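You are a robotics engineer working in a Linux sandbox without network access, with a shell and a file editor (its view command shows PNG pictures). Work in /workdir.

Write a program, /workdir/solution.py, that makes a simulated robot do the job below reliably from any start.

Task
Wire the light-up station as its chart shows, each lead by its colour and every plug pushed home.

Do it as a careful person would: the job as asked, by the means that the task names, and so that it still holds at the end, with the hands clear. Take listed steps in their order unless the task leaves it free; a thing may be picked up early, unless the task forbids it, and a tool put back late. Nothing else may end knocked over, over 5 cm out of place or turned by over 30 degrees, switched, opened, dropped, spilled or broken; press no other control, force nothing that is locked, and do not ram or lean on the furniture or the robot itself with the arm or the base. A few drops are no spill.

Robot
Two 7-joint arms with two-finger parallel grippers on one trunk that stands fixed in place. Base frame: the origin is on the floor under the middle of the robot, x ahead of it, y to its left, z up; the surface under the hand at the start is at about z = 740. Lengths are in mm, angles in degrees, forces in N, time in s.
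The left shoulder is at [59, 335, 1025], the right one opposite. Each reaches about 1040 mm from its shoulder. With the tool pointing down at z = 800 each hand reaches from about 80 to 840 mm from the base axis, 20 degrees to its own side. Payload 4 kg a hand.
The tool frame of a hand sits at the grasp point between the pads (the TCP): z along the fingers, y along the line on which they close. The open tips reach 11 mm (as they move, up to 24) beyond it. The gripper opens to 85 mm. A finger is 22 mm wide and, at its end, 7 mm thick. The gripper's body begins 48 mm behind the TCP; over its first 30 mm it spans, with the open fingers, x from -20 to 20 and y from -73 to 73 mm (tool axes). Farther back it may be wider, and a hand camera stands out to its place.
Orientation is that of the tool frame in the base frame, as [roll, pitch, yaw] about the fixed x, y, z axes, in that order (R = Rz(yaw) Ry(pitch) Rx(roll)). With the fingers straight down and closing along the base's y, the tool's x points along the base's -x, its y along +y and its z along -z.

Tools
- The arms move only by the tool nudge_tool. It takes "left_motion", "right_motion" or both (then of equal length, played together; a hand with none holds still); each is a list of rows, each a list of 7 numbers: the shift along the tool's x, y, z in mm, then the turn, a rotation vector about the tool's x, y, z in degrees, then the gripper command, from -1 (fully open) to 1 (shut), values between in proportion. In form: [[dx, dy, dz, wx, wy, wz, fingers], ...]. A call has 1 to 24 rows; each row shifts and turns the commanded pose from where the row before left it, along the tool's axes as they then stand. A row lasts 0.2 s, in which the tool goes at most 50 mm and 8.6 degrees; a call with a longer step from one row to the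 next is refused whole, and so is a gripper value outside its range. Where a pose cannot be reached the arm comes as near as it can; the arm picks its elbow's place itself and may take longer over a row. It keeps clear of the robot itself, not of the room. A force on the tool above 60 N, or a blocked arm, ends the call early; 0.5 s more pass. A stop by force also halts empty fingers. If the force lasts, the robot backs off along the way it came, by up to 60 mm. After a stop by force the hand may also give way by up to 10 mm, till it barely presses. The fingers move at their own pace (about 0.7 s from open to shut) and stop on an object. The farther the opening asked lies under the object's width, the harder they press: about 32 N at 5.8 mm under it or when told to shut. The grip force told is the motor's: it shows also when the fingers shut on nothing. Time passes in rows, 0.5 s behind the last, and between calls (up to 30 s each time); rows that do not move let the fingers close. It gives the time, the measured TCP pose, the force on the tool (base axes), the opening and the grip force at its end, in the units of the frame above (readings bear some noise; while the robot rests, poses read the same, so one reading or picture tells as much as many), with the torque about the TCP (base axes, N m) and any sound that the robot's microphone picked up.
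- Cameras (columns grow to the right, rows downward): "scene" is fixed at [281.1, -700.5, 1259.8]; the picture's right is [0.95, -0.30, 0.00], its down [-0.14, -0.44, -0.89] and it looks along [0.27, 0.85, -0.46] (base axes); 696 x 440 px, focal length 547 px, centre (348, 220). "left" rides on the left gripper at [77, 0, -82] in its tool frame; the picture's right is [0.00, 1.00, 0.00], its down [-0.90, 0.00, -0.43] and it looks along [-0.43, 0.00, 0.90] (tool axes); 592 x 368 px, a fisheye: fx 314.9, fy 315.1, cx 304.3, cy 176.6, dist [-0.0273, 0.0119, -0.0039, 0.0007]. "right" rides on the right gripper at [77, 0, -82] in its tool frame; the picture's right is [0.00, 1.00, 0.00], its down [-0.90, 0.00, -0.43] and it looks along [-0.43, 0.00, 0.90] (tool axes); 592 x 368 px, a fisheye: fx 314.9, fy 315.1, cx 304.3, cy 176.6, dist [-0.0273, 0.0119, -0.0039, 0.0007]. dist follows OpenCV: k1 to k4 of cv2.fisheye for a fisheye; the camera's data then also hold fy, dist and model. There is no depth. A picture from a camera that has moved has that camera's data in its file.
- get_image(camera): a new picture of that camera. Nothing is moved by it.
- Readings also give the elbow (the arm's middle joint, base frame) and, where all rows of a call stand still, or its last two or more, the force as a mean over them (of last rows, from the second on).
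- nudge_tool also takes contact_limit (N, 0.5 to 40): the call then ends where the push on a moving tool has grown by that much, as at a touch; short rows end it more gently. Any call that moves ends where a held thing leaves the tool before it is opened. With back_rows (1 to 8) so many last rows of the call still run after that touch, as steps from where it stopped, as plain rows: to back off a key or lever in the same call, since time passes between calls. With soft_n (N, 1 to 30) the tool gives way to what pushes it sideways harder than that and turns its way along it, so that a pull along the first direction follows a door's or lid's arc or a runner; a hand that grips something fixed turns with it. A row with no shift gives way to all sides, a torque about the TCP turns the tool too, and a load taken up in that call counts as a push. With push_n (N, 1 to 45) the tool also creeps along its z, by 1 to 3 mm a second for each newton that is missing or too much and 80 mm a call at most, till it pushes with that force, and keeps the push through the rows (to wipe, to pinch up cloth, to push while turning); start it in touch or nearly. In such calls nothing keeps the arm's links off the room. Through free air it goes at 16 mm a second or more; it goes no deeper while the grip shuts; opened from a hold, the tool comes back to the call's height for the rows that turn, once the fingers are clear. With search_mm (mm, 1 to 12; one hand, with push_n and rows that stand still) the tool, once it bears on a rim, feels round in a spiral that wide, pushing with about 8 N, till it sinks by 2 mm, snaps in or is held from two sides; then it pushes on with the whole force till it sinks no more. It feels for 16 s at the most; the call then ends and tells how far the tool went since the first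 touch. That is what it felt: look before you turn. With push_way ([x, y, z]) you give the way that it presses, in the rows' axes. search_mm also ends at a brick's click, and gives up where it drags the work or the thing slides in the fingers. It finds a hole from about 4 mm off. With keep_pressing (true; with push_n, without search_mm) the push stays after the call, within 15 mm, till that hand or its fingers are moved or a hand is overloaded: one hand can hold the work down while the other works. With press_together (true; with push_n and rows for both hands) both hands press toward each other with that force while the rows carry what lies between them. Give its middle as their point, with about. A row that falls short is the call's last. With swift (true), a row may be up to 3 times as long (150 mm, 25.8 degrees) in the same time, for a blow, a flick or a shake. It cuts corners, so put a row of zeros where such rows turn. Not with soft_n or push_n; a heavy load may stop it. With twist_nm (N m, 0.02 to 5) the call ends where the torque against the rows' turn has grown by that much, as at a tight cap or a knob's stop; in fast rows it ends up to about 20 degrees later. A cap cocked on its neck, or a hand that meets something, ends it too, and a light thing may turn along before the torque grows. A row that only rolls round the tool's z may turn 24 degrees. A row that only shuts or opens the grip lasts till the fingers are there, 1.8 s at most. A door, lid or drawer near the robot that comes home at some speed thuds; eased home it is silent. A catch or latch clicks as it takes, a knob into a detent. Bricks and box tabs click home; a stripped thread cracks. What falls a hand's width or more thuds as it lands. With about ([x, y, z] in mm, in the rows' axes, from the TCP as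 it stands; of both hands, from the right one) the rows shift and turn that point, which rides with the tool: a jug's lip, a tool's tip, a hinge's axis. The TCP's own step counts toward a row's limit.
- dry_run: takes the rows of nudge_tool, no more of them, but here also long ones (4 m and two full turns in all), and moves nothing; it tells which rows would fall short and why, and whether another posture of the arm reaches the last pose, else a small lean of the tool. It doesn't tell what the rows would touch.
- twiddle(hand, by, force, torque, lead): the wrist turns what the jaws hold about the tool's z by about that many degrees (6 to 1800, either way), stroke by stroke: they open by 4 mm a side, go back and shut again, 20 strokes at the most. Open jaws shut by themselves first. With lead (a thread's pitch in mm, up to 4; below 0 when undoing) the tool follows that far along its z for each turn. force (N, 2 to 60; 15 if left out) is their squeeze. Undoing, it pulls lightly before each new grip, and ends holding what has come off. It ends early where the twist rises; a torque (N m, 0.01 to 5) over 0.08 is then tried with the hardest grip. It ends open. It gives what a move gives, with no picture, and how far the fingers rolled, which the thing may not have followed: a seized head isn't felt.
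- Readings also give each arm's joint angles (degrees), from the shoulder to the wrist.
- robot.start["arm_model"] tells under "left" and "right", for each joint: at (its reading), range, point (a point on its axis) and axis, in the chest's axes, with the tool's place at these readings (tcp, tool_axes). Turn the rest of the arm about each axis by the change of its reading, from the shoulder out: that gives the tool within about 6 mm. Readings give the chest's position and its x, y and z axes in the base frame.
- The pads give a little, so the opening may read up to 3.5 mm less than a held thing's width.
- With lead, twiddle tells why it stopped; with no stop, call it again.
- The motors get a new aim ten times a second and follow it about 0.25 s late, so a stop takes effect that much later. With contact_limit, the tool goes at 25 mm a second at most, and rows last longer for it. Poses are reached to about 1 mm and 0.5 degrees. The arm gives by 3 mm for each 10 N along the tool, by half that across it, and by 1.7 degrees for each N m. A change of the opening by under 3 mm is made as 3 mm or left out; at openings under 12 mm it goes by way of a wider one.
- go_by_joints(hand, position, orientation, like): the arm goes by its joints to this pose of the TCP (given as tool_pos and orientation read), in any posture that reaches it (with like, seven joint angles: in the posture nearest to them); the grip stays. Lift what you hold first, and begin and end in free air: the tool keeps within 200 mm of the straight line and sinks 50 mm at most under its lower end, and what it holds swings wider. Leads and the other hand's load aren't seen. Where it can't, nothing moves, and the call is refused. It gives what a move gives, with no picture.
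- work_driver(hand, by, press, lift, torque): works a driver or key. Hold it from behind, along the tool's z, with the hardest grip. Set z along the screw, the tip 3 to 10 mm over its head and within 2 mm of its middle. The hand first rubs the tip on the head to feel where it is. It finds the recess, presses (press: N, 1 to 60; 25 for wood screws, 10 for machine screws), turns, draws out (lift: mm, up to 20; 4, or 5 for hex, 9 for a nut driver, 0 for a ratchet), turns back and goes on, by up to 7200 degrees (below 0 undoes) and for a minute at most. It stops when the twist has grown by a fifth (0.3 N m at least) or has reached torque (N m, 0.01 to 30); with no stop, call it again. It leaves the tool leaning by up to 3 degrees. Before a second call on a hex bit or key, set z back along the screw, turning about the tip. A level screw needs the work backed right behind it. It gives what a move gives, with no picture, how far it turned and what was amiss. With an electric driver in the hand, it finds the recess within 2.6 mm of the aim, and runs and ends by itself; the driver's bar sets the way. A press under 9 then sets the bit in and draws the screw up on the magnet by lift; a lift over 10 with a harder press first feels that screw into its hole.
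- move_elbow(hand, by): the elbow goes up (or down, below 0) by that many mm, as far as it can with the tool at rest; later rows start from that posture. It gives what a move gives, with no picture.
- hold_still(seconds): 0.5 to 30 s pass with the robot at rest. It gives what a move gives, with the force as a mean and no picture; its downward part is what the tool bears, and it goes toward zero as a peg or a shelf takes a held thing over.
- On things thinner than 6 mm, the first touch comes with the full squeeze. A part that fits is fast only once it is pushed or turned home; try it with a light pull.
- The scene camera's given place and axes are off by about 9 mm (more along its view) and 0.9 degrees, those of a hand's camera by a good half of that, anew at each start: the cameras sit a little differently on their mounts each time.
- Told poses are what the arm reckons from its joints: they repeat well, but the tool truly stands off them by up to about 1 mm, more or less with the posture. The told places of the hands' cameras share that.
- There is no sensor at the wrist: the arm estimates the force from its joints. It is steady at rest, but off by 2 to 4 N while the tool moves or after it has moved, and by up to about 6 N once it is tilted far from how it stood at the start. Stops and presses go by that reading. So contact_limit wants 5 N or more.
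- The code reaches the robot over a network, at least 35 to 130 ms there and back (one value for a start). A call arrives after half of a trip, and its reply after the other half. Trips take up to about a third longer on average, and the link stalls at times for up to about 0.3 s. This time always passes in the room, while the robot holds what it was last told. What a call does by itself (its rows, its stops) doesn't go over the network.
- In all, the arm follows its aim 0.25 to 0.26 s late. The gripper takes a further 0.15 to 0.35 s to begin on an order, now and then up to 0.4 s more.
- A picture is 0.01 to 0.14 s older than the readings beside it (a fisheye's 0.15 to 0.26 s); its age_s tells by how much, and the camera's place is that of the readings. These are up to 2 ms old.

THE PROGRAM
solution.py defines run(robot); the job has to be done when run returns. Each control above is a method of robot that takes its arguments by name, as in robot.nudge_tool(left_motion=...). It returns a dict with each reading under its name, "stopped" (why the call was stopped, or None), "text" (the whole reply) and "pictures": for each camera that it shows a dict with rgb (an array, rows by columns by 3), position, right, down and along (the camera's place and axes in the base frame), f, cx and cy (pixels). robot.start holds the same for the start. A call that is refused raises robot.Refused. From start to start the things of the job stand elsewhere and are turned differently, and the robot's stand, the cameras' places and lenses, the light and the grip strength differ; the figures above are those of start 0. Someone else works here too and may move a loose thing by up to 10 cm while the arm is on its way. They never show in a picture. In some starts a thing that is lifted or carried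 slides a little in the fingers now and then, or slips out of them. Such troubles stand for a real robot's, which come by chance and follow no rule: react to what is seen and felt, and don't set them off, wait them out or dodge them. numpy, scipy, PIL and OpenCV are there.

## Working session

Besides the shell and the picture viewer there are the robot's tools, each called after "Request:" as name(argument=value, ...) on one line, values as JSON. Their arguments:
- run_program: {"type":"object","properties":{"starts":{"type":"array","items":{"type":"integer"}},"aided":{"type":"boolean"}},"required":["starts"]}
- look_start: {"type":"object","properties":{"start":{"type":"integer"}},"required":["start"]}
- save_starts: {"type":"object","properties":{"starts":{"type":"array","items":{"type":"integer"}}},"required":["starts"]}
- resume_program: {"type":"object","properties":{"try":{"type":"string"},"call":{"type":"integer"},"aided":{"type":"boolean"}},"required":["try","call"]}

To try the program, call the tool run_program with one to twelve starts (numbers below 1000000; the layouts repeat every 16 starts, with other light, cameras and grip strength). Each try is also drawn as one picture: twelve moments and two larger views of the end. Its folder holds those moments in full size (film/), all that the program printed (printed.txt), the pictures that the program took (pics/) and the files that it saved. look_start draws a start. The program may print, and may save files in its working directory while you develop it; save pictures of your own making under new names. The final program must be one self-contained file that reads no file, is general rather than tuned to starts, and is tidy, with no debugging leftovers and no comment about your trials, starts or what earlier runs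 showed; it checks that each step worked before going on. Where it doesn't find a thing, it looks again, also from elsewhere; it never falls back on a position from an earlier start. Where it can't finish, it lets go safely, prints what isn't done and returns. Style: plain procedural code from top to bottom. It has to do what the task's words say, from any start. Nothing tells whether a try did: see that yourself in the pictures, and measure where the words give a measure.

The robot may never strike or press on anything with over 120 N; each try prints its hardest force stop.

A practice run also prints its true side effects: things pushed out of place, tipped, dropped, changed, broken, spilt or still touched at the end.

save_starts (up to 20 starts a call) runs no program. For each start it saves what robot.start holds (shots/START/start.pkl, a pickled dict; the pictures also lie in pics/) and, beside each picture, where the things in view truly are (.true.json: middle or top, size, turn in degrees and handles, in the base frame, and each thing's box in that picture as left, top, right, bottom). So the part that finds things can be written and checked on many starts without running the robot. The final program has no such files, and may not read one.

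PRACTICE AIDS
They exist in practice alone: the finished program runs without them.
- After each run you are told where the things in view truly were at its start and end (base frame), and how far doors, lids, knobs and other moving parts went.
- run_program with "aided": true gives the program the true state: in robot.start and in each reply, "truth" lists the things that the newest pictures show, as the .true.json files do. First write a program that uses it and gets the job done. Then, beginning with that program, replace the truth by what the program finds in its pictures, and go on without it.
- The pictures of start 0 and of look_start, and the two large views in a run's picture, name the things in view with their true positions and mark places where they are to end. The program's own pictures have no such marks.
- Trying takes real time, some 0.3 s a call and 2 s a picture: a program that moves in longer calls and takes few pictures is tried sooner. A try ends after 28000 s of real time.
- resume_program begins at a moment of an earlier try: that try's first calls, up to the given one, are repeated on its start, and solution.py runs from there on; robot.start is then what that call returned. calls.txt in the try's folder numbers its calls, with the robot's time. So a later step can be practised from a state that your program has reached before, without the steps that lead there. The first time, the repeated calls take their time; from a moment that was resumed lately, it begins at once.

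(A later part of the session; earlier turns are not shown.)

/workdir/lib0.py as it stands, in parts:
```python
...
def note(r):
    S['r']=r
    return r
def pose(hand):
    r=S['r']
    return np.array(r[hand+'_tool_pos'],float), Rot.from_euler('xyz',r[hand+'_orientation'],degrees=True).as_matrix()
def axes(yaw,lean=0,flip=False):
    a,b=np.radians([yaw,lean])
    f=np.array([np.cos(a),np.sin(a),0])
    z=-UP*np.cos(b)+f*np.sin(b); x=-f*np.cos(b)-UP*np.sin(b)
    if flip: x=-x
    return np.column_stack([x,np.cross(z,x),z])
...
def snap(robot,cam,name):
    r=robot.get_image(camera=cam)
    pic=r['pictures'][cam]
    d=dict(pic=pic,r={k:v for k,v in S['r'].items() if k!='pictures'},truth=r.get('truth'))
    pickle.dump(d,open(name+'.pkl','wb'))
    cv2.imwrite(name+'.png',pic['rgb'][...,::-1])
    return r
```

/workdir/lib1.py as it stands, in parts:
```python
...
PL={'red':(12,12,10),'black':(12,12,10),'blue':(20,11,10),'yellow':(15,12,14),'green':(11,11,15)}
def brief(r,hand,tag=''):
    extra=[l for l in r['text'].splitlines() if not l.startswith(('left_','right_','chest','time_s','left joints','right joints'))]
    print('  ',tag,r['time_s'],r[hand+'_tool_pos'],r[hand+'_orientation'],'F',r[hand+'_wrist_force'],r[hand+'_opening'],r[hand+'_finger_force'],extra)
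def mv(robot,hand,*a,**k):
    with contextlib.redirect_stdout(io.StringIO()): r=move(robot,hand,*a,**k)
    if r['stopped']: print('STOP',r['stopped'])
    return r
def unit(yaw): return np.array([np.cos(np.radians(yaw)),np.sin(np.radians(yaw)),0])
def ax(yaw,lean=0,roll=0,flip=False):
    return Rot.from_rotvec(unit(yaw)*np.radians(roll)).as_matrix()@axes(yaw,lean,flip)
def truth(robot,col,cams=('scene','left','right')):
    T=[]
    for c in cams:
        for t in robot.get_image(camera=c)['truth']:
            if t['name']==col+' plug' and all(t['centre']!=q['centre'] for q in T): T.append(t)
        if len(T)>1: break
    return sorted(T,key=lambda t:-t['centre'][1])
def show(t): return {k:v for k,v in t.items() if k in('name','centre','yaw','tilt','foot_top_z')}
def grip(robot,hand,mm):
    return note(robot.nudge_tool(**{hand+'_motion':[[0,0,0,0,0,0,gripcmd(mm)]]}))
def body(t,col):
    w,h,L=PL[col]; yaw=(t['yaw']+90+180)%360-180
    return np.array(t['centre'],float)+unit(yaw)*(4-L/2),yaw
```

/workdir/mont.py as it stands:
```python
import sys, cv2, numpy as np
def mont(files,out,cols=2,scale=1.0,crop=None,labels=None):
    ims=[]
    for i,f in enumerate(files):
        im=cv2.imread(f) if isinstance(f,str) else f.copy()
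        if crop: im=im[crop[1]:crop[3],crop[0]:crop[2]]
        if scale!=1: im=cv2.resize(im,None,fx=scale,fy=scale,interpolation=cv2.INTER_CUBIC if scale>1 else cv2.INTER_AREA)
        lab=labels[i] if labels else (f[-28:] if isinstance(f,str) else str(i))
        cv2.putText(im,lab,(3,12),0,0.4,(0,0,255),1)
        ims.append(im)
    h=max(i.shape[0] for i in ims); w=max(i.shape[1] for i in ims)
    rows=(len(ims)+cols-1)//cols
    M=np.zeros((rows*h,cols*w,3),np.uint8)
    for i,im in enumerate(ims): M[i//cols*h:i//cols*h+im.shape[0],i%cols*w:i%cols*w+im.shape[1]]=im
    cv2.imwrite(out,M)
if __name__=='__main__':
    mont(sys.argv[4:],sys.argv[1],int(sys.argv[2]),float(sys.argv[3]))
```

Request:
run_program(starts=[1,3,12], aided=true)

```text
start 1: the program ran to its end; ended at 34 s after 40 calls; force stops 0; side effects: none; picture: runs/006_start1/film.png
truly, at the start (base frame, mm): red lead middle [630.0, -17.0, 742.0]; red plug middle [637.0, 185.0, 746.0], turned -2.0 degrees; red plug middle [621.0, -218.0, 746.0], turned 178.0 degrees; blue lead middle [548.0, 16.0, 742.0]; blue plug middle [547.0, 217.0, 745.0], turned 0.0 degrees; blue plug middle [547.0, -185.0, 745.0], turned -180.0 degrees; black lead middle [515.0, -3.0, 742.0]; black plug middle [515.0, 199.0, 746.0], turned 0.0 degrees; black plug middle [514.0, -204.0, 746.0], turned 180.0 degrees; yellow lead middle [473.0, 48.0, 742.0]; yellow plug middle [475.0, 251.0, 746.0], turned -1.0 degrees; yellow plug middle [469.0, -155.0, 746.0], turned 179.0 degrees; green lead middle [412.0, -38.0, 742.0]; green plug middle [422.0, 165.0, 745.0], turned -3.0 degrees; green plug middle [400.0, -241.0, 745.0], turned 177.0 degrees; brass guide plate middle [500.0, -445.0,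 744.0], turned -86.0 degrees
truly, at the end (base frame, mm): red lead middle [617.0, -19.0, 742.0]; red plug middle [643.0, 179.0, 746.0], turned -6.0 degrees; red plug middle [589.0, -218.0, 746.0], turned 178.0 degrees; blue lead middle [548.0, 16.0, 742.0]; blue plug middle [547.0, 217.0, 745.0], turned 0.0 degrees; blue plug middle [547.0, -185.0, 745.0], turned -180.0 degrees; black lead middle [515.0, -3.0, 742.0]; black plug middle [515.0, 199.0, 746.0], turned 0.0 degrees; black plug middle [514.0, -204.0, 746.0], turned 180.0 degrees; yellow lead middle [473.0, 48.0, 742.0]; yellow plug middle [475.0, 251.0, 746.0], turned -1.0 degrees; yellow plug middle [469.0, -155.0, 746.0], turned 179.0 degrees; green lead middle [412.0, -38.0, 742.0]; green plug middle [422.0, 165.0, 745.0], turned -3.0 degrees; green plug middle [400.0, -241.0, 745.0], turned 177.0 degrees; brass guide plate middle [500.0, -445.0, 744.0], turned -86.0 degrees
1.7] F [-2.7, 0.4, 1.8] 19.5 0.1 ["stopped in row 1 (left hand): the force on the tool changed by as much as was asked; the commanded pose now lies on the row's line, as far along as the tool got"]
   shut 10.7 [624.1, 183.8, 771.0] [-150.4, -0.1, -91.7] F [-1.8, -0.7, 5.1] 0.0 27.3 []
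   lift 11.5 [593.4, 185.3, 793.0] [-150.2, 0.3, -92.2] F [-1.4, -0.6, 0.4] 0.0 27.4 []
   upright 13.3 [589.7, 183.3, 790.3] [179.8, -0.1, -91.8] F [-0.6, 1.4, 1.2] 0.0 26.6 []
[{'name': 'red plug', 'centre': [643.0, 184.0, 746.0], 'yaw': -3.0, 'tilt': 90, 'foot_top_z': [740.0, 752.0]}, {'name': 'red plug', 'centre': [621.0, -218.0, 746.0], 'yaw': 178.0, 'tilt': 90, 'foot_top_z': [740.0, 752.0]}]
   down 14.9 [590.5, 183.6, 768.0] [-179.9, -0.1, -92.2] F [-1.2, 0.6, 0.6] 0.0 27.3 []
[{'name': 'red plug', 'centre': [643.0, 184.0, 746.0], 'yaw': -3.0, 'tilt': 90, 'foot_top_z': [740.0, 752.0]}, {'name': 'red plug', 'centre': [621.0, -218.0, 746.0], 'yaw': 178.0, 'tilt': 90, 'foot_top_z': [740.0, 752.0]}]
{'name': 'red plug', 'centre': [621.0, -218.0, 746.0], 'yaw': 178.0, 'tilt': 90, 'foot_top_z': [740.0, 752.0]}
gap 38.96510050329755 tilt 16.179664572197083 [ 0.27848051 -0.00972475 -0.96039264]
   down 23.7 [615.3, -217.2, 768.5] [163.8, 0.2, 87.7] F [0.1, 1.5, -0.6] 19.2 0.1 []
STOP stopped in row 1 (right hand): the force on the tool changed by as much as was asked; the commanded pose now lies on the row's line, as far along as the tool got
   down2 24.9 [614.8, -216.6, 767.1] [163.8, -0.1, 87.6] F [-1.4, 1.6, 1.0] 19.2 0.5 ["stopped in row 1 (right hand): the force on the tool changed by as much as was asked; the commanded pose now lies on the row's line, as far along as the tool got"]
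   shut 26.1 [615.6, -216.5, 768.6] [163.6, -0.1, 87.6] F [-1.4, 0.8, 1.2] 12.5 32.5 []
   lift 26.9 [584.6, -216.2, 792.1] [164.0, 0.0, 88.4] F [-0.9, 2.3, -1.3] 12.5 32.8 []
   upright 28.2 [590.4, -216.5, 789.6] [-180.0, 0.3, 87.7] F [-1.8, 1.5, -0.6] 12.5 32.9 []
[{'name': 'red plug', 'centre': [643.0, 179.0, 746.0], 'yaw': -5.0, 'tilt': 90, 'foot_top_z': [740.0, 752.0]}, {'name': 'red plug', 'centre': [590.0, -217.0, 767.0], 'yaw': 178.0, 'tilt': 90, 'foot_top_z': [760.0, 774.0]}]
   down 29.8 [589.2, -216.9, 768.6] [179.9, -0.2, 88.2] F [-1.2, 0.7, 2.2] 12.5 32.8 []
[{'name': 'red plug', 'centre': [643.0, 179.0, 746.0], 'yaw': -6.0, 'tilt': 90, 'foot_top_z': [740.0, 752.0]}, {'name': 'red plug', 'centre': [589.0, -218.0, 746.0], 'yaw': 178.0, 'tilt': 90, 'foot_top_z': [740.0, 752.0]}]

start 3: the program ran to its end; ended at 33 s after 40 calls; force stops 0; side effects: none; picture: runs/006_start3/film.png
truly, at the start (base frame, mm): red lead middle [628.0, 32.0, 742.0]; red plug middle [629.0, 233.0, 746.0], turned -1.0 degrees; red plug middle [625.0, -169.0, 746.0], turned 179.0 degrees; blue lead middle [576.0, -1.0, 742.0]; blue plug middle [562.0, 199.0, 745.0], turned 4.0 degrees; blue plug middle [589.0, -202.0, 745.0], turned -176.0 degrees; black lead middle [515.0, -6.0, 742.0]; black plug middle [517.0, 195.0, 746.0], turned -1.0 degrees; black plug middle [512.0, -208.0, 746.0], turned 179.0 degrees; yellow lead middle [474.0, -10.0, 742.0]; yellow plug middle [474.0, 193.0, 746.0], turned 0.0 degrees; yellow plug middle [473.0, -213.0, 746.0], turned 180.0 degrees; green lead middle [435.0, -27.0, 742.0]; green plug middle [425.0, 177.0, 745.0], turned 3.0 degrees; green plug middle [444.0, -230.0, 745.0], turned -177.0 degrees
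truly, at the end (base frame, mm): red lead middle [593.0, 33.0, 743.0]; red plug middle [588.0, 234.0, 746.0], turned 1.0 degrees; red plug middle [591.0, -167.0, 752.0], turned 179.0 degrees; blue lead middle [577.0, -1.0, 742.0]; blue plug middle [562.0, 199.0, 745.0], turned 4.0 degrees; blue plug middle [589.0, -202.0, 745.0], turned -176.0 degrees; black lead middle [515.0, -6.0, 742.0]; black plug middle [517.0, 195.0, 746.0], turned -1.0 degrees; black plug middle [512.0, -208.0, 746.0], turned 179.0 degrees; yellow lead middle [474.0, -10.0, 742.0]; yellow plug middle [474.0, 193.0, 746.0], turned 0.0 degrees; yellow plug middle [473.0, -213.0, 746.0], turned 180.0 degrees; green lead middle [435.0, -27.0, 742.0]; green plug middle [425.0, 177.0, 745.0], turned 3.0 degrees; green plug middle [444.0, -230.0, 745.0], turned -177.0 degrees; brass guide plate middle [500.0, -445.0, 744.0], turned -86.0 degrees
, -91.0] F [-1.5, 0.0, -1.9] 13.0 33.7 []
   upright 12.2 [590.5, 231.6, 790.6] [179.9, -0.1, -91.1] F [-1.7, 0.9, -1.1] 13.0 34.2 []
[{'name': 'red plug', 'centre': [589.0, 233.0, 766.0], 'yaw': -1.0, 'tilt': 90, 'foot_top_z': [758.0, 773.0]}, {'name': 'red plug', 'centre': [625.0, -166.0, 746.0], 'yaw': -178.0, 'tilt': 90, 'foot_top_z': [740.0, 752.0]}]
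STOP stopped in row 1 (left hand): the force on the tool changed by as much as was asked; the commanded pose now lies on the row's line, as far along as the tool got
   down 14.0 [589.5, 231.8, 771.9] [-180.0, -0.1, -91.0] F [-2.2, 0.5, -0.6] 13.0 33.8 ["stopped in row 1 (left hand): the force on the tool changed by as much as was asked; the commanded pose now lies on the row's line, as far along as the tool got"]
[{'name': 'red plug', 'centre': [589.0, 233.0, 746.0], 'yaw': -1.0, 'tilt': 90, 'foot_top_z': [740.0, 752.0]}, {'name': 'red plug', 'centre': [625.0, -166.0, 746.0], 'yaw': -178.0, 'tilt': 90, 'foot_top_z': [740.0, 752.0]}]
{'name': 'red plug', 'centre': [625.0, -166.0, 746.0], 'yaw': -178.0, 'tilt': 90, 'foot_top_z': [740.0, 752.0]}
gap 35.03489949670245 tilt 19.520335427802916 [ 0.33393785  0.01166137 -0.94252296]
   down 23.1 [616.6, -164.8, 768.0] [160.4, 0.1, 92.0] F [-0.3, -1.0, 1.9] 19.4 0.1 []
   down2 24.0 [616.8, -164.7, 767.6] [160.4, 0.0, 92.1] F [-2.7, -0.2, 6.1] 19.4 0.8 []
   shut 25.2 [618.5, -165.5, 767.7] [160.2, -0.1, 92.1] F [-1.1, -1.0, 6.3] 13.7 33.8 []
   lift 26.1 [587.4, -165.9, 790.3] [160.8, 0.3, 92.1] F [0.4, -1.0, 0.6] 13.0 33.8 []
   upright 27.4 [589.9, -164.8, 789.8] [180.0, 0.0, 91.9] F [1.0, -0.5, -0.8] 13.0 34.2 []
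[{'name': 'red plug', 'centre': [589.0, 233.0, 746.0], 'yaw': 0.0, 'tilt': 90, 'foot_top_z': [740.0, 752.0]}, {'name': 'red plug', 'centre': [589.0, -166.0, 766.0], 'yaw': -178.0, 'tilt': 90, 'foot_top_z': [759.0, 773.0]}]
STOP stopped in row 1 (right hand): the force on the tool changed by as much as was asked; the commanded pose now lies on the row's line, as far along as the tool got
   down 29.0 [590.4, -165.0, 776.8] [179.9, 0.0, 92.0] F [0.0, -1.1, 2.4] 13.0 33.3 ["stopped in row 1 (right hand): the force on the tool changed by as much as was asked; the commanded pose now lies on the row's line, as far along as the tool got"]
[{'name': 'red plug', 'centre': [588.0, 234.0, 746.0], 'yaw': 1.0, 'tilt': 90, 'foot_top_z': [740.0, 752.0]}, {'name': 'red plug', 'centre': [591.0, -167.0, 752.0], 'yaw': 179.0, 'tilt': 97, 'foot_top_z': [743.0, 762.0]}]

start 12: the program ran to its end; ended at 37 s after 40 calls; force stops 0; side effects: none; picture: runs/006_start12/film.png
truly, at the start (base frame, mm): red lead middle [635.0, -16.0, 742.0]; red plug middle [637.0, 185.0, 746.0], turned -1.0 degrees; red plug middle [632.0, -217.0, 746.0], turned 179.0 degrees; blue lead middle [537.0, 44.0, 742.0]; blue plug middle [525.0, 245.0, 745.0], turned 3.0 degrees; blue plug middle [547.0, -157.0, 745.0], turned -177.0 degrees; black lead middle [620.0, 52.0, 742.0]; black plug middle [628.0, 253.0, 746.0], turned -3.0 degrees; black plug middle [610.0, -149.0, 746.0], turned 178.0 degrees; yellow lead middle [456.0, 23.0, 742.0]; yellow plug middle [454.0, 226.0, 746.0], turned 0.0 degrees; yellow plug middle [456.0, -180.0, 746.0], turned -180.0 degrees; green lead middle [489.0, -46.0, 742.0]; green plug middle [486.0, 158.0, 745.0], turned 1.0 degrees; green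 plug middle [491.0, -249.0, 745.0], turned -179.0 degrees; brass guide plate middle [500.0, -445.0, 744.0], turned -86.0 degrees
truly, at the end (base frame, mm): red lead middle [617.0, -20.0, 744.0]; red plug middle [641.0, 179.0, 746.0], turned -3.0 degrees; red plug middle [588.0, -218.0, 746.0], turned 178.0 degrees; blue lead middle [537.0, 44.0, 742.0]; blue plug middle [525.0, 245.0, 745.0], turned 3.0 degrees; blue plug middle [547.0, -157.0, 745.0], turned -177.0 degrees; black lead middle [620.0, 52.0, 742.0]; black plug middle [628.0, 253.0, 746.0], turned 1.0 degrees; black plug middle [609.0, -149.0, 746.0], turned 176.0 degrees; yellow lead middle [456.0, 23.0, 742.0]; yellow plug middle [454.0, 226.0, 746.0], turned 0.0 degrees; yellow plug middle [456.0, -180.0, 746.0], turned -180.0 degrees; green lead middle [489.0, -46.0, 742.0]; green plug middle [486.0, 158.0, 745.0], turned 1.0 degrees; green plug middle [491.0, -249.0, 745.0], turned -179.0 degrees; brass guide plate middle [500.0, -445.0, 744.0], turned -86.0 degrees
 -0.1, -91.1] F [0.9, -2.9, -0.9] 0.0 35.7 []
   upright 15.1 [591.0, 183.6, 791.2] [179.7, -0.2, -90.9] F [1.9, -2.8, 0.0] 0.0 36.3 []
[{'name': 'red plug', 'centre': [641.0, 185.0, 746.0], 'yaw': -1.0, 'tilt': 90, 'foot_top_z': [740.0, 752.0]}, {'name': 'red plug', 'centre': [632.0, -217.0, 746.0], 'yaw': 179.0, 'tilt': 90, 'foot_top_z': [740.0, 752.0]}]
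   down 16.7 [589.8, 184.2, 767.6] [-179.9, 0.0, -91.0] F [1.1, -1.4, 0.6] 0.0 36.2 []
[{'name': 'red plug', 'centre': [641.0, 185.0, 746.0], 'yaw': -1.0, 'tilt': 90, 'foot_top_z': [740.0, 752.0]}, {'name': 'red plug', 'centre': [632.0, -217.0, 746.0], 'yaw': 179.0, 'tilt': 90, 'foot_top_z': [740.0, 752.0]}]
{'name': 'red plug', 'centre': [632.0, -217.0, 746.0], 'yaw': 179.0, 'tilt': 90, 'foot_top_z': [740.0, 752.0]}
gap 27.982547593562686 tilt 25.514834545471718 [ 0.43067917 -0.00751753 -0.90247379]
   down 26.1 [621.6, -216.7, 768.8] [154.6, 0.0, 89.1] F [-0.5, -2.3, 2.3] 18.8 0.1 []
STOP stopped in row 1 (right hand): the force on the tool changed by as much as was asked; the commanded pose now lies on the row's line, as far along as the tool got
   down2 27.3 [621.4, -215.8, 767.7] [154.1, -0.1, 88.6] F [-1.2, -3.0, 2.6] 18.8 0.0 ["stopped in row 1 (right hand): the force on the tool changed by as much as was asked; the commanded pose now lies on the row's line, as far along as the tool got"]
   shut 28.5 [621.4, -215.8, 769.1] [154.0, -0.1, 88.6] F [-1.3, -2.3, 3.7] 12.7 44.7 []
   lift 29.5 [591.2, -216.0, 792.3] [154.7, 0.1, 89.2] F [0.4, -2.1, 1.2] 12.7 45.2 []
   upright 31.0 [589.9, -215.8, 790.6] [180.0, 0.0, 88.8] F [-0.2, 0.0, 0.0] 12.7 44.5 []
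[{'name': 'red plug', 'centre': [641.0, 179.0, 746.0], 'yaw': -3.0, 'tilt': 90, 'foot_top_z': [740.0, 752.0]}, {'name': 'red plug', 'centre': [589.0, -218.0, 765.0], 'yaw': 179.0, 'tilt': 90, 'foot_top_z': [757.0, 772.0]}]
STOP stopped in row 1 (right hand): the force on the tool changed by as much as was asked; the commanded pose now lies on the row's line, as far along as the tool got
   down 32.9 [589.8, -216.1, 772.3] [179.9, 0.1, 88.9] F [-0.1, 0.4, 2.0] 12.7 44.6 ["stopped in row 1 (right hand): the force on the tool changed by as much as was asked; the commanded pose now lies on the row's line, as far along as the tool got"]
[{'name': 'red plug', 'centre': [641.0, 179.0, 746.0], 'yaw': -3.0, 'tilt': 90, 'foot_top_z': [740.0, 752.0]}, {'name': 'red plug', 'centre': [588.0, -218.0, 746.0], 'yaw': 178.0, 'tilt': 90, 'foot_top_z': [740.0, 752.0]}]
```

```bash
cd /workdir && cat lib0.py lib1.py > solution.py && cat >> solution.py <<'E'
def run(robot):
    note(robot.start)
    for hand,s in (('left',1),('right',-1)):
        mv(robot,hand,[420,330*s,950],axes(45*s),85)
    hand='left';s=1
    for yaw,lean,tilt,o,fl in [(90,0,0,26,0),(90,0,10,22,0),(90,0,20,19,0),(90,0,25,18,0),(90,0,25,0,0),(90,0,32,0,0),(90,20,0,26,0),(45,0,0,26,0),(0,0,0,26,0),(0,20,0,0,0)]:
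        R=ax(yaw,lean,-s*tilt)
        tipz=748+(o/2+7)*np.sin(np.radians(tilt))+11*np.sin(np.radians(lean))
        g=np.array([585,60,tipz])-R[:,2]*23.5
        mv(robot,hand,g+[0,0,90],R,o)
        mv(robot,hand,g,R,o)
        r=mv(robot,hand,g+[75,0,0],R,o,contact_limit=6)
        p,Q=pose(hand); print(yaw,lean,tilt,o,'tip',(p+Q[:,2]*23.5).round(1),r[hand+'_wrist_force'])
        mv(robot,hand,g,R,o)
        mv(robot,hand,g+[0,0,90],R,o)
    t=truth(robot,'red')[0]; print(show(t))
    c,yaw=body(t,'red')
    R=ax(90,0,-36)
    tip=np.array([650,c[1]-35,745.])
    g=tip-R[:,2]*24
    mv(robot,hand,g+[-10,0,90],R,0)
    mv(robot,hand,g+[0,0,20],R,0)
    brief(mv(robot,hand,g,R,0,contact_limit=6),hand,'down')
    snap(robot,hand,'a')
    brief(mv(robot,hand,g+[-45,0,0],R,0,contact_limit=10),hand,'rake')
    snap(robot,hand,'b')
    mv(robot,hand,g+[-40,0,100],R,0)
    print([show(t) for t in truth(robot,'red')])
    mv(robot,hand,[560,150,900],axes(0),85)
    snap(robot,hand,'c')
E
```

```text
(no output)
```

Request:
run_program(starts=[1], aided=true)

```text
start 1: the program ran to its end; ended at 101 s after 63 calls; force stops 0; side effects: none; picture: runs/007_start1/film.png
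truly, at the start (base frame, mm): red lead middle [630.0, -17.0, 742.0]; red plug middle [637.0, 185.0, 746.0], turned -2.0 degrees; red plug middle [621.0, -218.0, 746.0], turned 178.0 degrees; blue lead middle [548.0, 16.0, 742.0]; blue plug middle [547.0, 217.0, 745.0], turned 0.0 degrees; blue plug middle [547.0, -185.0, 745.0], turned -180.0 degrees; black lead middle [515.0, -3.0, 742.0]; black plug middle [515.0, 199.0, 746.0], turned 0.0 degrees; black plug middle [514.0, -204.0, 746.0], turned 180.0 degrees; yellow lead middle [473.0, 48.0, 742.0]; yellow plug middle [475.0, 251.0, 746.0], turned -1.0 degrees; yellow plug middle [469.0, -155.0, 746.0], turned 179.0 degrees; green lead middle [412.0, -38.0, 742.0]; green plug middle [422.0, 165.0, 745.0], turned -3.0 degrees; green plug middle [400.0, -241.0, 745.0], turned 177.0 degrees; brass guide plate middle [500.0, -445.0, 744.0], turned -86.0 degrees
truly, at the end (base frame, mm): red lead middle [615.0, -12.0, 742.0]; red plug middle [589.0, 187.0, 746.0], turned 4.0 degrees; red plug middle [621.0, -213.0, 746.0], turned 178.0 degrees; blue lead middle [548.0, 16.0, 742.0]; blue plug middle [547.0, 217.0, 745.0], turned 0.0 degrees; blue plug middle [547.0, -185.0, 745.0], turned -180.0 degrees; black lead middle [515.0, -3.0, 742.0]; black plug middle [515.0, 199.0, 746.0], turned 0.0 degrees; black plug middle [514.0, -204.0, 746.0], turned 180.0 degrees; yellow lead middle [473.0, 48.0, 742.0]; yellow plug middle [475.0, 251.0, 746.0], turned -1.0 degrees; yellow plug middle [469.0, -155.0, 746.0], turned 179.0 degrees; green lead middle [412.0, -38.0, 742.0]; green plug middle [422.0, 165.0, 745.0], turned -3.0 degrees; green plug middle [400.0, -241.0, 745.0], turned 177.0 degrees; brass guide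 plate middle [500.0, -445.0, 744.0], turned -86.0 degrees
1 748.2] [-3.1, -1.8, -0.1]
STOP stopped in row 2 (left hand): the force on the tool changed by as much as was asked; the commanded pose now lies on the row's line, as far along as the tool got
90 0 10 22 tip [625.6  60.6 751.1] [-1.9, -0.8, 0.2]
STOP stopped in row 2 (left hand): the force on the tool changed by as much as was asked; the commanded pose now lies on the row's line, as far along as the tool got
90 0 20 19 tip [641.7  60.5 754.8] [-2.5, -0.6, 1.2]
STOP stopped in row 2 (left hand): the force on the tool changed by as much as was asked; the commanded pose now lies on the row's line, as far along as the tool got
90 0 25 18 tip [643.2  61.  754.6] [-2.1, 0.2, 1.1]
STOP stopped in row 2 (left hand): the force on the tool changed by as much as was asked; the commanded pose now lies on the row's line, as far along as the tool got
90 0 25 0 tip [651.9  60.1 750.7] [-3.3, -1.2, -0.4]
STOP stopped in row 2 (left hand): the force on the tool changed by as much as was asked; the commanded pose now lies on the row's line, as far along as the tool got
90 0 32 0 tip [654.   59.9 751.6] [-2.5, -1.5, 0.8]
STOP stopped in row 1 (left hand): the force on the tool changed by as much as was asked; the commanded pose now lies on the row's line, as far along as the tool got
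90 20 0 26 tip [607.8  60.8 752. ] [-2.8, -1.9, -0.5]
STOP stopped in row 2 (left hand): the force on the tool changed by as much as was asked; the commanded pose now lies on the row's line, as far along as the tool got
45 0 0 26 tip [616.4  60.2 748.5] [-2.0, 0.0, 0.9]
STOP stopped in row 2 (left hand): the force on the tool changed by as much as was asked; the commanded pose now lies on the row's line, as far along as the tool got
0 0 0 26 tip [643.4  60.2 748.3] [-1.7, 0.6, 0.3]
STOP stopped in row 2 (left hand): the force on the tool changed by as much as was asked; the commanded pose now lies on the row's line, as far along as the tool got
0 20 0 0 tip [649.4  60.4 751.7] [-2.0, -1.7, -0.8]
{'name': 'red plug', 'centre': [637.0, 185.0, 746.0], 'yaw': -2.0, 'tilt': 90, 'foot_top_z': [740.0, 752.0]}
   down 94.1 [635.9, 148.7, 764.9] [-144.2, 0.1, -90.2] F [-1.7, -1.1, 1.0] 0.0 26.3 []
   rake 96.6 [590.1, 149.4, 764.7] [-143.8, -0.1, -89.8] F [0.2, -0.4, -0.8] 0.0 26.6 []
[{'name': 'red plug', 'centre': [589.0, 187.0, 746.0], 'yaw': 4.0, 'tilt': 90, 'foot_top_z': [740.0, 752.0]}, {'name': 'red plug', 'centre': [621.0, -213.0, 746.0], 'yaw': 178.0, 'tilt': 90, 'foot_top_z': [740.0, 752.0]}]
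```

```bash
cd /workdir && d=$(ls -d runs/*_start1 | tail -1); grep -v STOP $d/printed.txt | cut -c1-250; python3 mont.py v/a.png 3 0.9 $d/{a,b,c}.png runs/006_start1/left{a,b}.png runs/006_start12/rightd.png
```

```text
90 0 0 26 tip [610.3  59.1 748.2] [-3.1, -1.8, -0.1]
90 0 10 22 tip [625.6  60.6 751.1] [-1.9, -0.8, 0.2]
90 0 20 19 tip [641.7  60.5 754.8] [-2.5, -0.6, 1.2]
90 0 25 18 tip [643.2  61.  754.6] [-2.1, 0.2, 1.1]
90 0 25 0 tip [651.9  60.1 750.7] [-3.3, -1.2, -0.4]
90 0 32 0 tip [654.   59.9 751.6] [-2.5, -1.5, 0.8]
90 20 0 26 tip [607.8  60.8 752. ] [-2.8, -1.9, -0.5]
45 0 0 26 tip [616.4  60.2 748.5] [-2.0, 0.0, 0.9]
0 0 0 26 tip [643.4  60.2 748.3] [-1.7, 0.6, 0.3]
0 20 0 0 tip [649.4  60.4 751.7] [-2.0, -1.7, -0.8]
{'name': 'red plug', 'centre': [637.0, 185.0, 746.0], 'yaw': -2.0, 'tilt': 90, 'foot_top_z': [740.0, 752.0]}
   down 94.1 [635.9, 148.7, 764.9] [-144.2, 0.1, -90.2] F [-1.7, -1.1, 1.0] 0.0 26.3 []
   rake 96.6 [590.1, 149.4, 764.7] [-143.8, -0.1, -89.8] F [0.2, -0.4, -0.8] 0.0 26.6 []
[{'name': 'red plug', 'centre': [589.0, 187.0, 746.0], 'yaw': 4.0, 'tilt': 90, 'foot_top_z': [740.0, 752.0]}, {'name': 'red plug', 'centre': [621.0, -213.0, 746.0], 'yaw': 178.0, 'tilt': 90, 'foot_top_z': [740.0, 752.0]}]
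```

View /workdir/v/a.png

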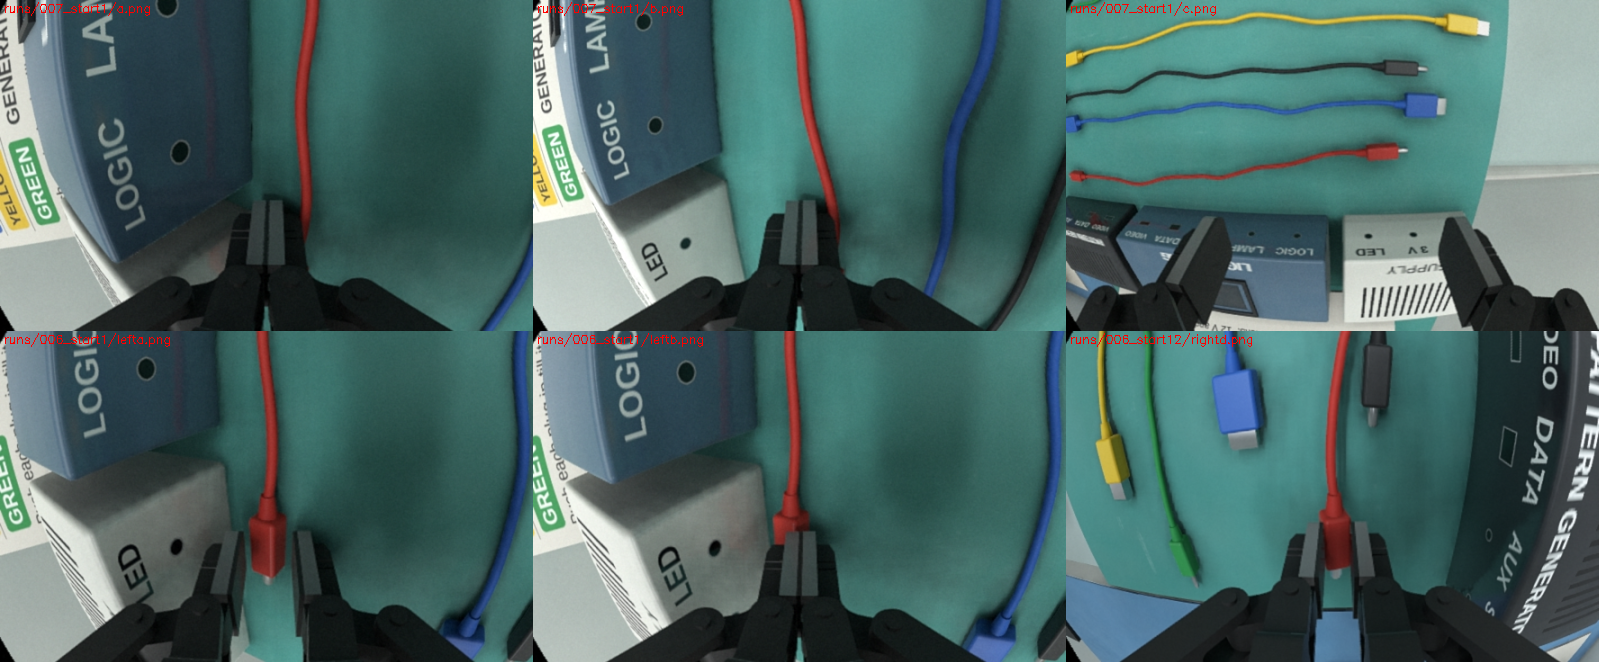

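```bash
cd /workdir && cat lib0.py lib1.py > solution.py && cat >> solution.py <<'E'
def take(robot,hand,col,which,lean=0,flip=False,clear=4.5):
    t=truth(robot,col)[which]; print(show(t))
    w,h,L=PL[col]
    c,yaw=body(t,col); c[2]=740+h/2
    R=ax(yaw,lean,0,flip)
    tip=c-unit(yaw)*1; tip[2]=740+clear+11*np.sin(np.radians(lean))
    g=tip-R[:,2]*24
    mv(robot,hand,g+[0,0,90],R,w+14); mv(robot,hand,g+[0,0,15],R,w+14)
    mv(robot,hand,g,R,w+14,contact_limit=8)
    brief(grip(robot,hand,0),hand,'shut')
    p,Q=pose(hand)
    mv(robot,hand,p+[0,0,50],R,0)
    return Q.T@(c+unit(yaw)*14-p)
def test(robot,hand,col,sy,off,lean,flip,cases):
    L=PL[col][2]
    R=ax(0,lean,0,flip)
    seat=np.array([660,sy,776.])-R@off
    mv(robot,hand,seat+[-60,0,25],R,0)
    for dy,dz,mode in cases:
        mv(robot,hand,seat+[-L-10,dy,dz],R,0); mv(robot,hand,seat+[-L-3,dy,dz],R,0)
        print('CASE',col,dy,dz,mode,'from',(pose(hand)[0]-seat).round(1))
        way=(pose(hand)[1].T@[1,0,0]).tolist()
        if mode=='s': r=note(robot.nudge_tool(**{hand+'_motion':[[0,0,0,0,0,0,1]]*3},push_n=35,push_way=way,search_mm=6))
        elif mode=='p': r=note(robot.nudge_tool(**{hand+'_motion':[[0,0,0,0,0,0,1]]*6},push_n=30,push_way=way))
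        else: r=mv(robot,hand,seat+[10,dy,dz],R,0,contact_limit=25)
        brief(r,hand); print('    ->',(pose(hand)[0]-seat).round(1))
        p,_=pose(hand)
        r=mv(robot,hand,p-[L+18,0,0],R,0); brief(r,hand,'out')
        T=truth(robot,col,(hand,)); print('    ',[show(t) for t in T if t['centre'][2]>760],(pose(hand)[0]+pose(hand)[1]@off-[(36+L)/2-L,0,0]).round(1))
    mv(robot,hand,[500,sy,800],R,0)
    grip(robot,hand,50)
    mv(robot,hand,[500,sy,900],R,50)
def run(robot):
    note(robot.start)
    for hand,s in (('left',1),('right',-1)):
        mv(robot,hand,[420,330*s,950],axes(45*s),85)
    cases=[(0,0,'c'),(0,1.5,'c'),(0,2.5,'c'),(2,0,'c'),(0,0,'s'),(0,2,'s'),(0,-3,'s'),(3,0,'s'),(3,3,'s')]
    off=take(robot,'right','blue',-1)
    test(robot,'right','blue',-130,off,0,False,cases)
    off=take(robot,'right','yellow',-1,20)
    test(robot,'right','yellow',-172,off,20,False,cases)
    off=take(robot,'right','green',-1)
    test(robot,'right','green',-256,off,0,False,cases)
    mv(robot,'right',[420,-330,950],axes(-45),85)
    off=take(robot,'left','black',0,20)
    test(robot,'left','black',217,off,20,False,cases)
E
```

```text
(no output)
```

Request:
run_program(starts=[11], aided=true)

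```text
start 11: the program ran to its end; ended at 340 s after 223 calls; force stops 0; side effects: none; picture: runs/008_start11/film.png
truly, at the start (base frame, mm): red lead middle [595.0, 56.0, 742.0]; red plug middle [595.0, 257.0, 746.0], turned 0.0 degrees; red plug middle [594.0, -145.0, 746.0], turned 180.0 degrees; blue lead middle [559.0, -37.0, 742.0]; blue plug middle [555.0, 164.0, 745.0], turned 1.0 degrees; blue plug middle [561.0, -238.0, 745.0], turned -179.0 degrees; black lead middle [509.0, 18.0, 742.0]; black plug middle [504.0, 219.0, 746.0], turned 1.0 degrees; black plug middle [512.0, -184.0, 746.0], turned -179.0 degrees; yellow lead middle [460.0, -22.0, 742.0]; yellow plug middle [455.0, 180.0, 746.0], turned 1.0 degrees; yellow plug middle [463.0, -225.0, 746.0], turned -179.0 degrees; green lead middle [422.0, -18.0, 742.0]; green plug middle [410.0, 185.0, 745.0], turned 3.0 degrees; green plug middle [433.0, -221.0, 745.0], turned -177.0 degrees; brass guide plate middle [500.0, -445.0, 744.0], turned -86.0 degrees
truly, at the end (base frame, mm): red lead middle [595.0, 56.0, 742.0]; red plug middle [595.0, 257.0, 746.0], turned 0.0 degrees; red plug middle [594.0, -145.0, 746.0], turned 180.0 degrees; blue lead middle [516.0, 2.0, 745.0]; blue plug middle [562.0, 189.0, 745.0], turned -25.0 degrees; blue plug middle [562.0, -183.0, 745.0], turned -152.0 degrees; black lead middle [494.0, 80.0, 743.0]; black plug middle [519.0, 239.0, 746.0], turned -72.0 degrees; black plug middle [503.0, -114.0, 746.0], turned -178.0 degrees; yellow lead middle [461.0, -58.0, 742.0]; yellow plug middle [458.0, 139.0, 746.0], turned 11.0 degrees; yellow plug middle [529.0, -228.0, 746.0], turned -124.0 degrees; green lead middle [439.0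, -124.0, 744.0]; green plug middle [437.0, 67.0, 746.0], turned 22.0 degrees; green plug middle [508.0, -260.0, 745.0], turned -93.0 degrees; brass guide plate middle [500.0, -445.0, 744.0], turned -86.0 degrees
 'centre': [621.0, 218.0, 778.0], 'yaw': -90.0, 'tilt': 93, 'foot_top_z': [771.0, 785.0]}] [623.4 217.3 777.1]
CASE black 0 2 s from [-12.4  -0.7   2.3]
    300.0 [642.5, 216.2, 802.9] [179.0, 9.5, 180.0] F [-5.0, 1.0, -1.5] 11.9 36.0 ['the left tool went since the first touch: [13.6, 0.0, 0.3]', 'heard: snap', 'stopped in row 3 (left hand): it sank and bears again, or is held from two sides; the commanded pose is now the measured one']
    -> [ 6.1 -1.2  1.6]
   out 301.0 [615.1, 216.7, 802.9] [-179.7, 20.1, 180.0] F [0.3, -0.6, -1.9] 11.9 35.7 ['heard: pop']
     [{'name': 'black plug', 'centre': [623.0, 216.0, 779.0], 'yaw': -90.0, 'tilt': 96, 'foot_top_z': [770.0, 787.0]}] [625.8 216.2 777.7]
CASE black 0 -3 s from [-13.2   0.1  -3.1]
    313.8 [642.2, 216.9, 802.2] [-179.9, 11.0, -179.7] F [-3.2, 0.8, 0.4] 11.9 35.8 ['the left tool went since the first touch: [9.8, 0.1, 3.6]', 'heard: snap', 'stopped in row 3 (left hand): it sank and bears again, or is held from two sides; the commanded pose is now the measured one']
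    -> [ 5.8 -0.5  0.9]
   out 314.8 [614.9, 217.0, 801.2] [-179.9, 20.4, 180.0] F [1.3, -0.3, -1.5] 11.9 35.5 ['heard: pop']
     [{'name': 'black plug', 'centre': [623.0, 217.0, 777.0], 'yaw': -90.0, 'tilt': 97, 'foot_top_z': [768.0, 786.0]}] [625.7 216.6 776.1]
CASE black 3 0 s from [-12.9   2.8   0.6]
    322.8 [642.9, 217.2, 802.1] [-179.3, 9.4, -179.7] F [-4.0, 0.9, -1.5] 11.9 35.8 ['the left tool went since the first touch: [13.6, -3.6, 0.9]', 'heard: snap', 'stopped in row 3 (left hand): it sank and bears again, or is held from two sides; the commanded pose is now the measured one']
    -> [ 6.5 -0.2  0.8]
   out 323.9 [615.5, 217.5, 801.3] [-179.7, 20.2, -179.7] F [1.1, -0.5, -1.1] 11.9 36.2 ['heard: pop']
     [{'name': 'black plug', 'centre': [623.0, 218.0, 777.0], 'yaw': -90.0, 'tilt': 98, 'foot_top_z': [768.0, 786.0]}] [626.2 217.1 776.1]
CASE black 3 3 s from [-13.9   3.3   3.2]
    333.7 [643.1, 217.2, 801.6] [-179.0, 9.7, -179.6] F [-3.9, 1.4, 0.7] 11.9 36.0 ['the left tool went since the first touch: [13.6, -2.7, -2.0]', 'heard: snap', 'stopped in row 3 (left hand): it sank and bears again, or is held from two sides; the commanded pose is now the measured one']
    -> [ 6.7 -0.2  0.3]
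   out 335.4 [615.6, 217.3, 800.7] [-180.0, 20.2, -180.0] F [0.3, -1.2, 0.6] 11.9 35.9 ['heard: pop']
     [{'name': 'black plug', 'centre': [623.0, 218.0, 777.0], 'yaw': -90.0, 'tilt': 99, 'foot_top_z': [767.0, 786.0]}] [626.3 216.9 775.5]
```

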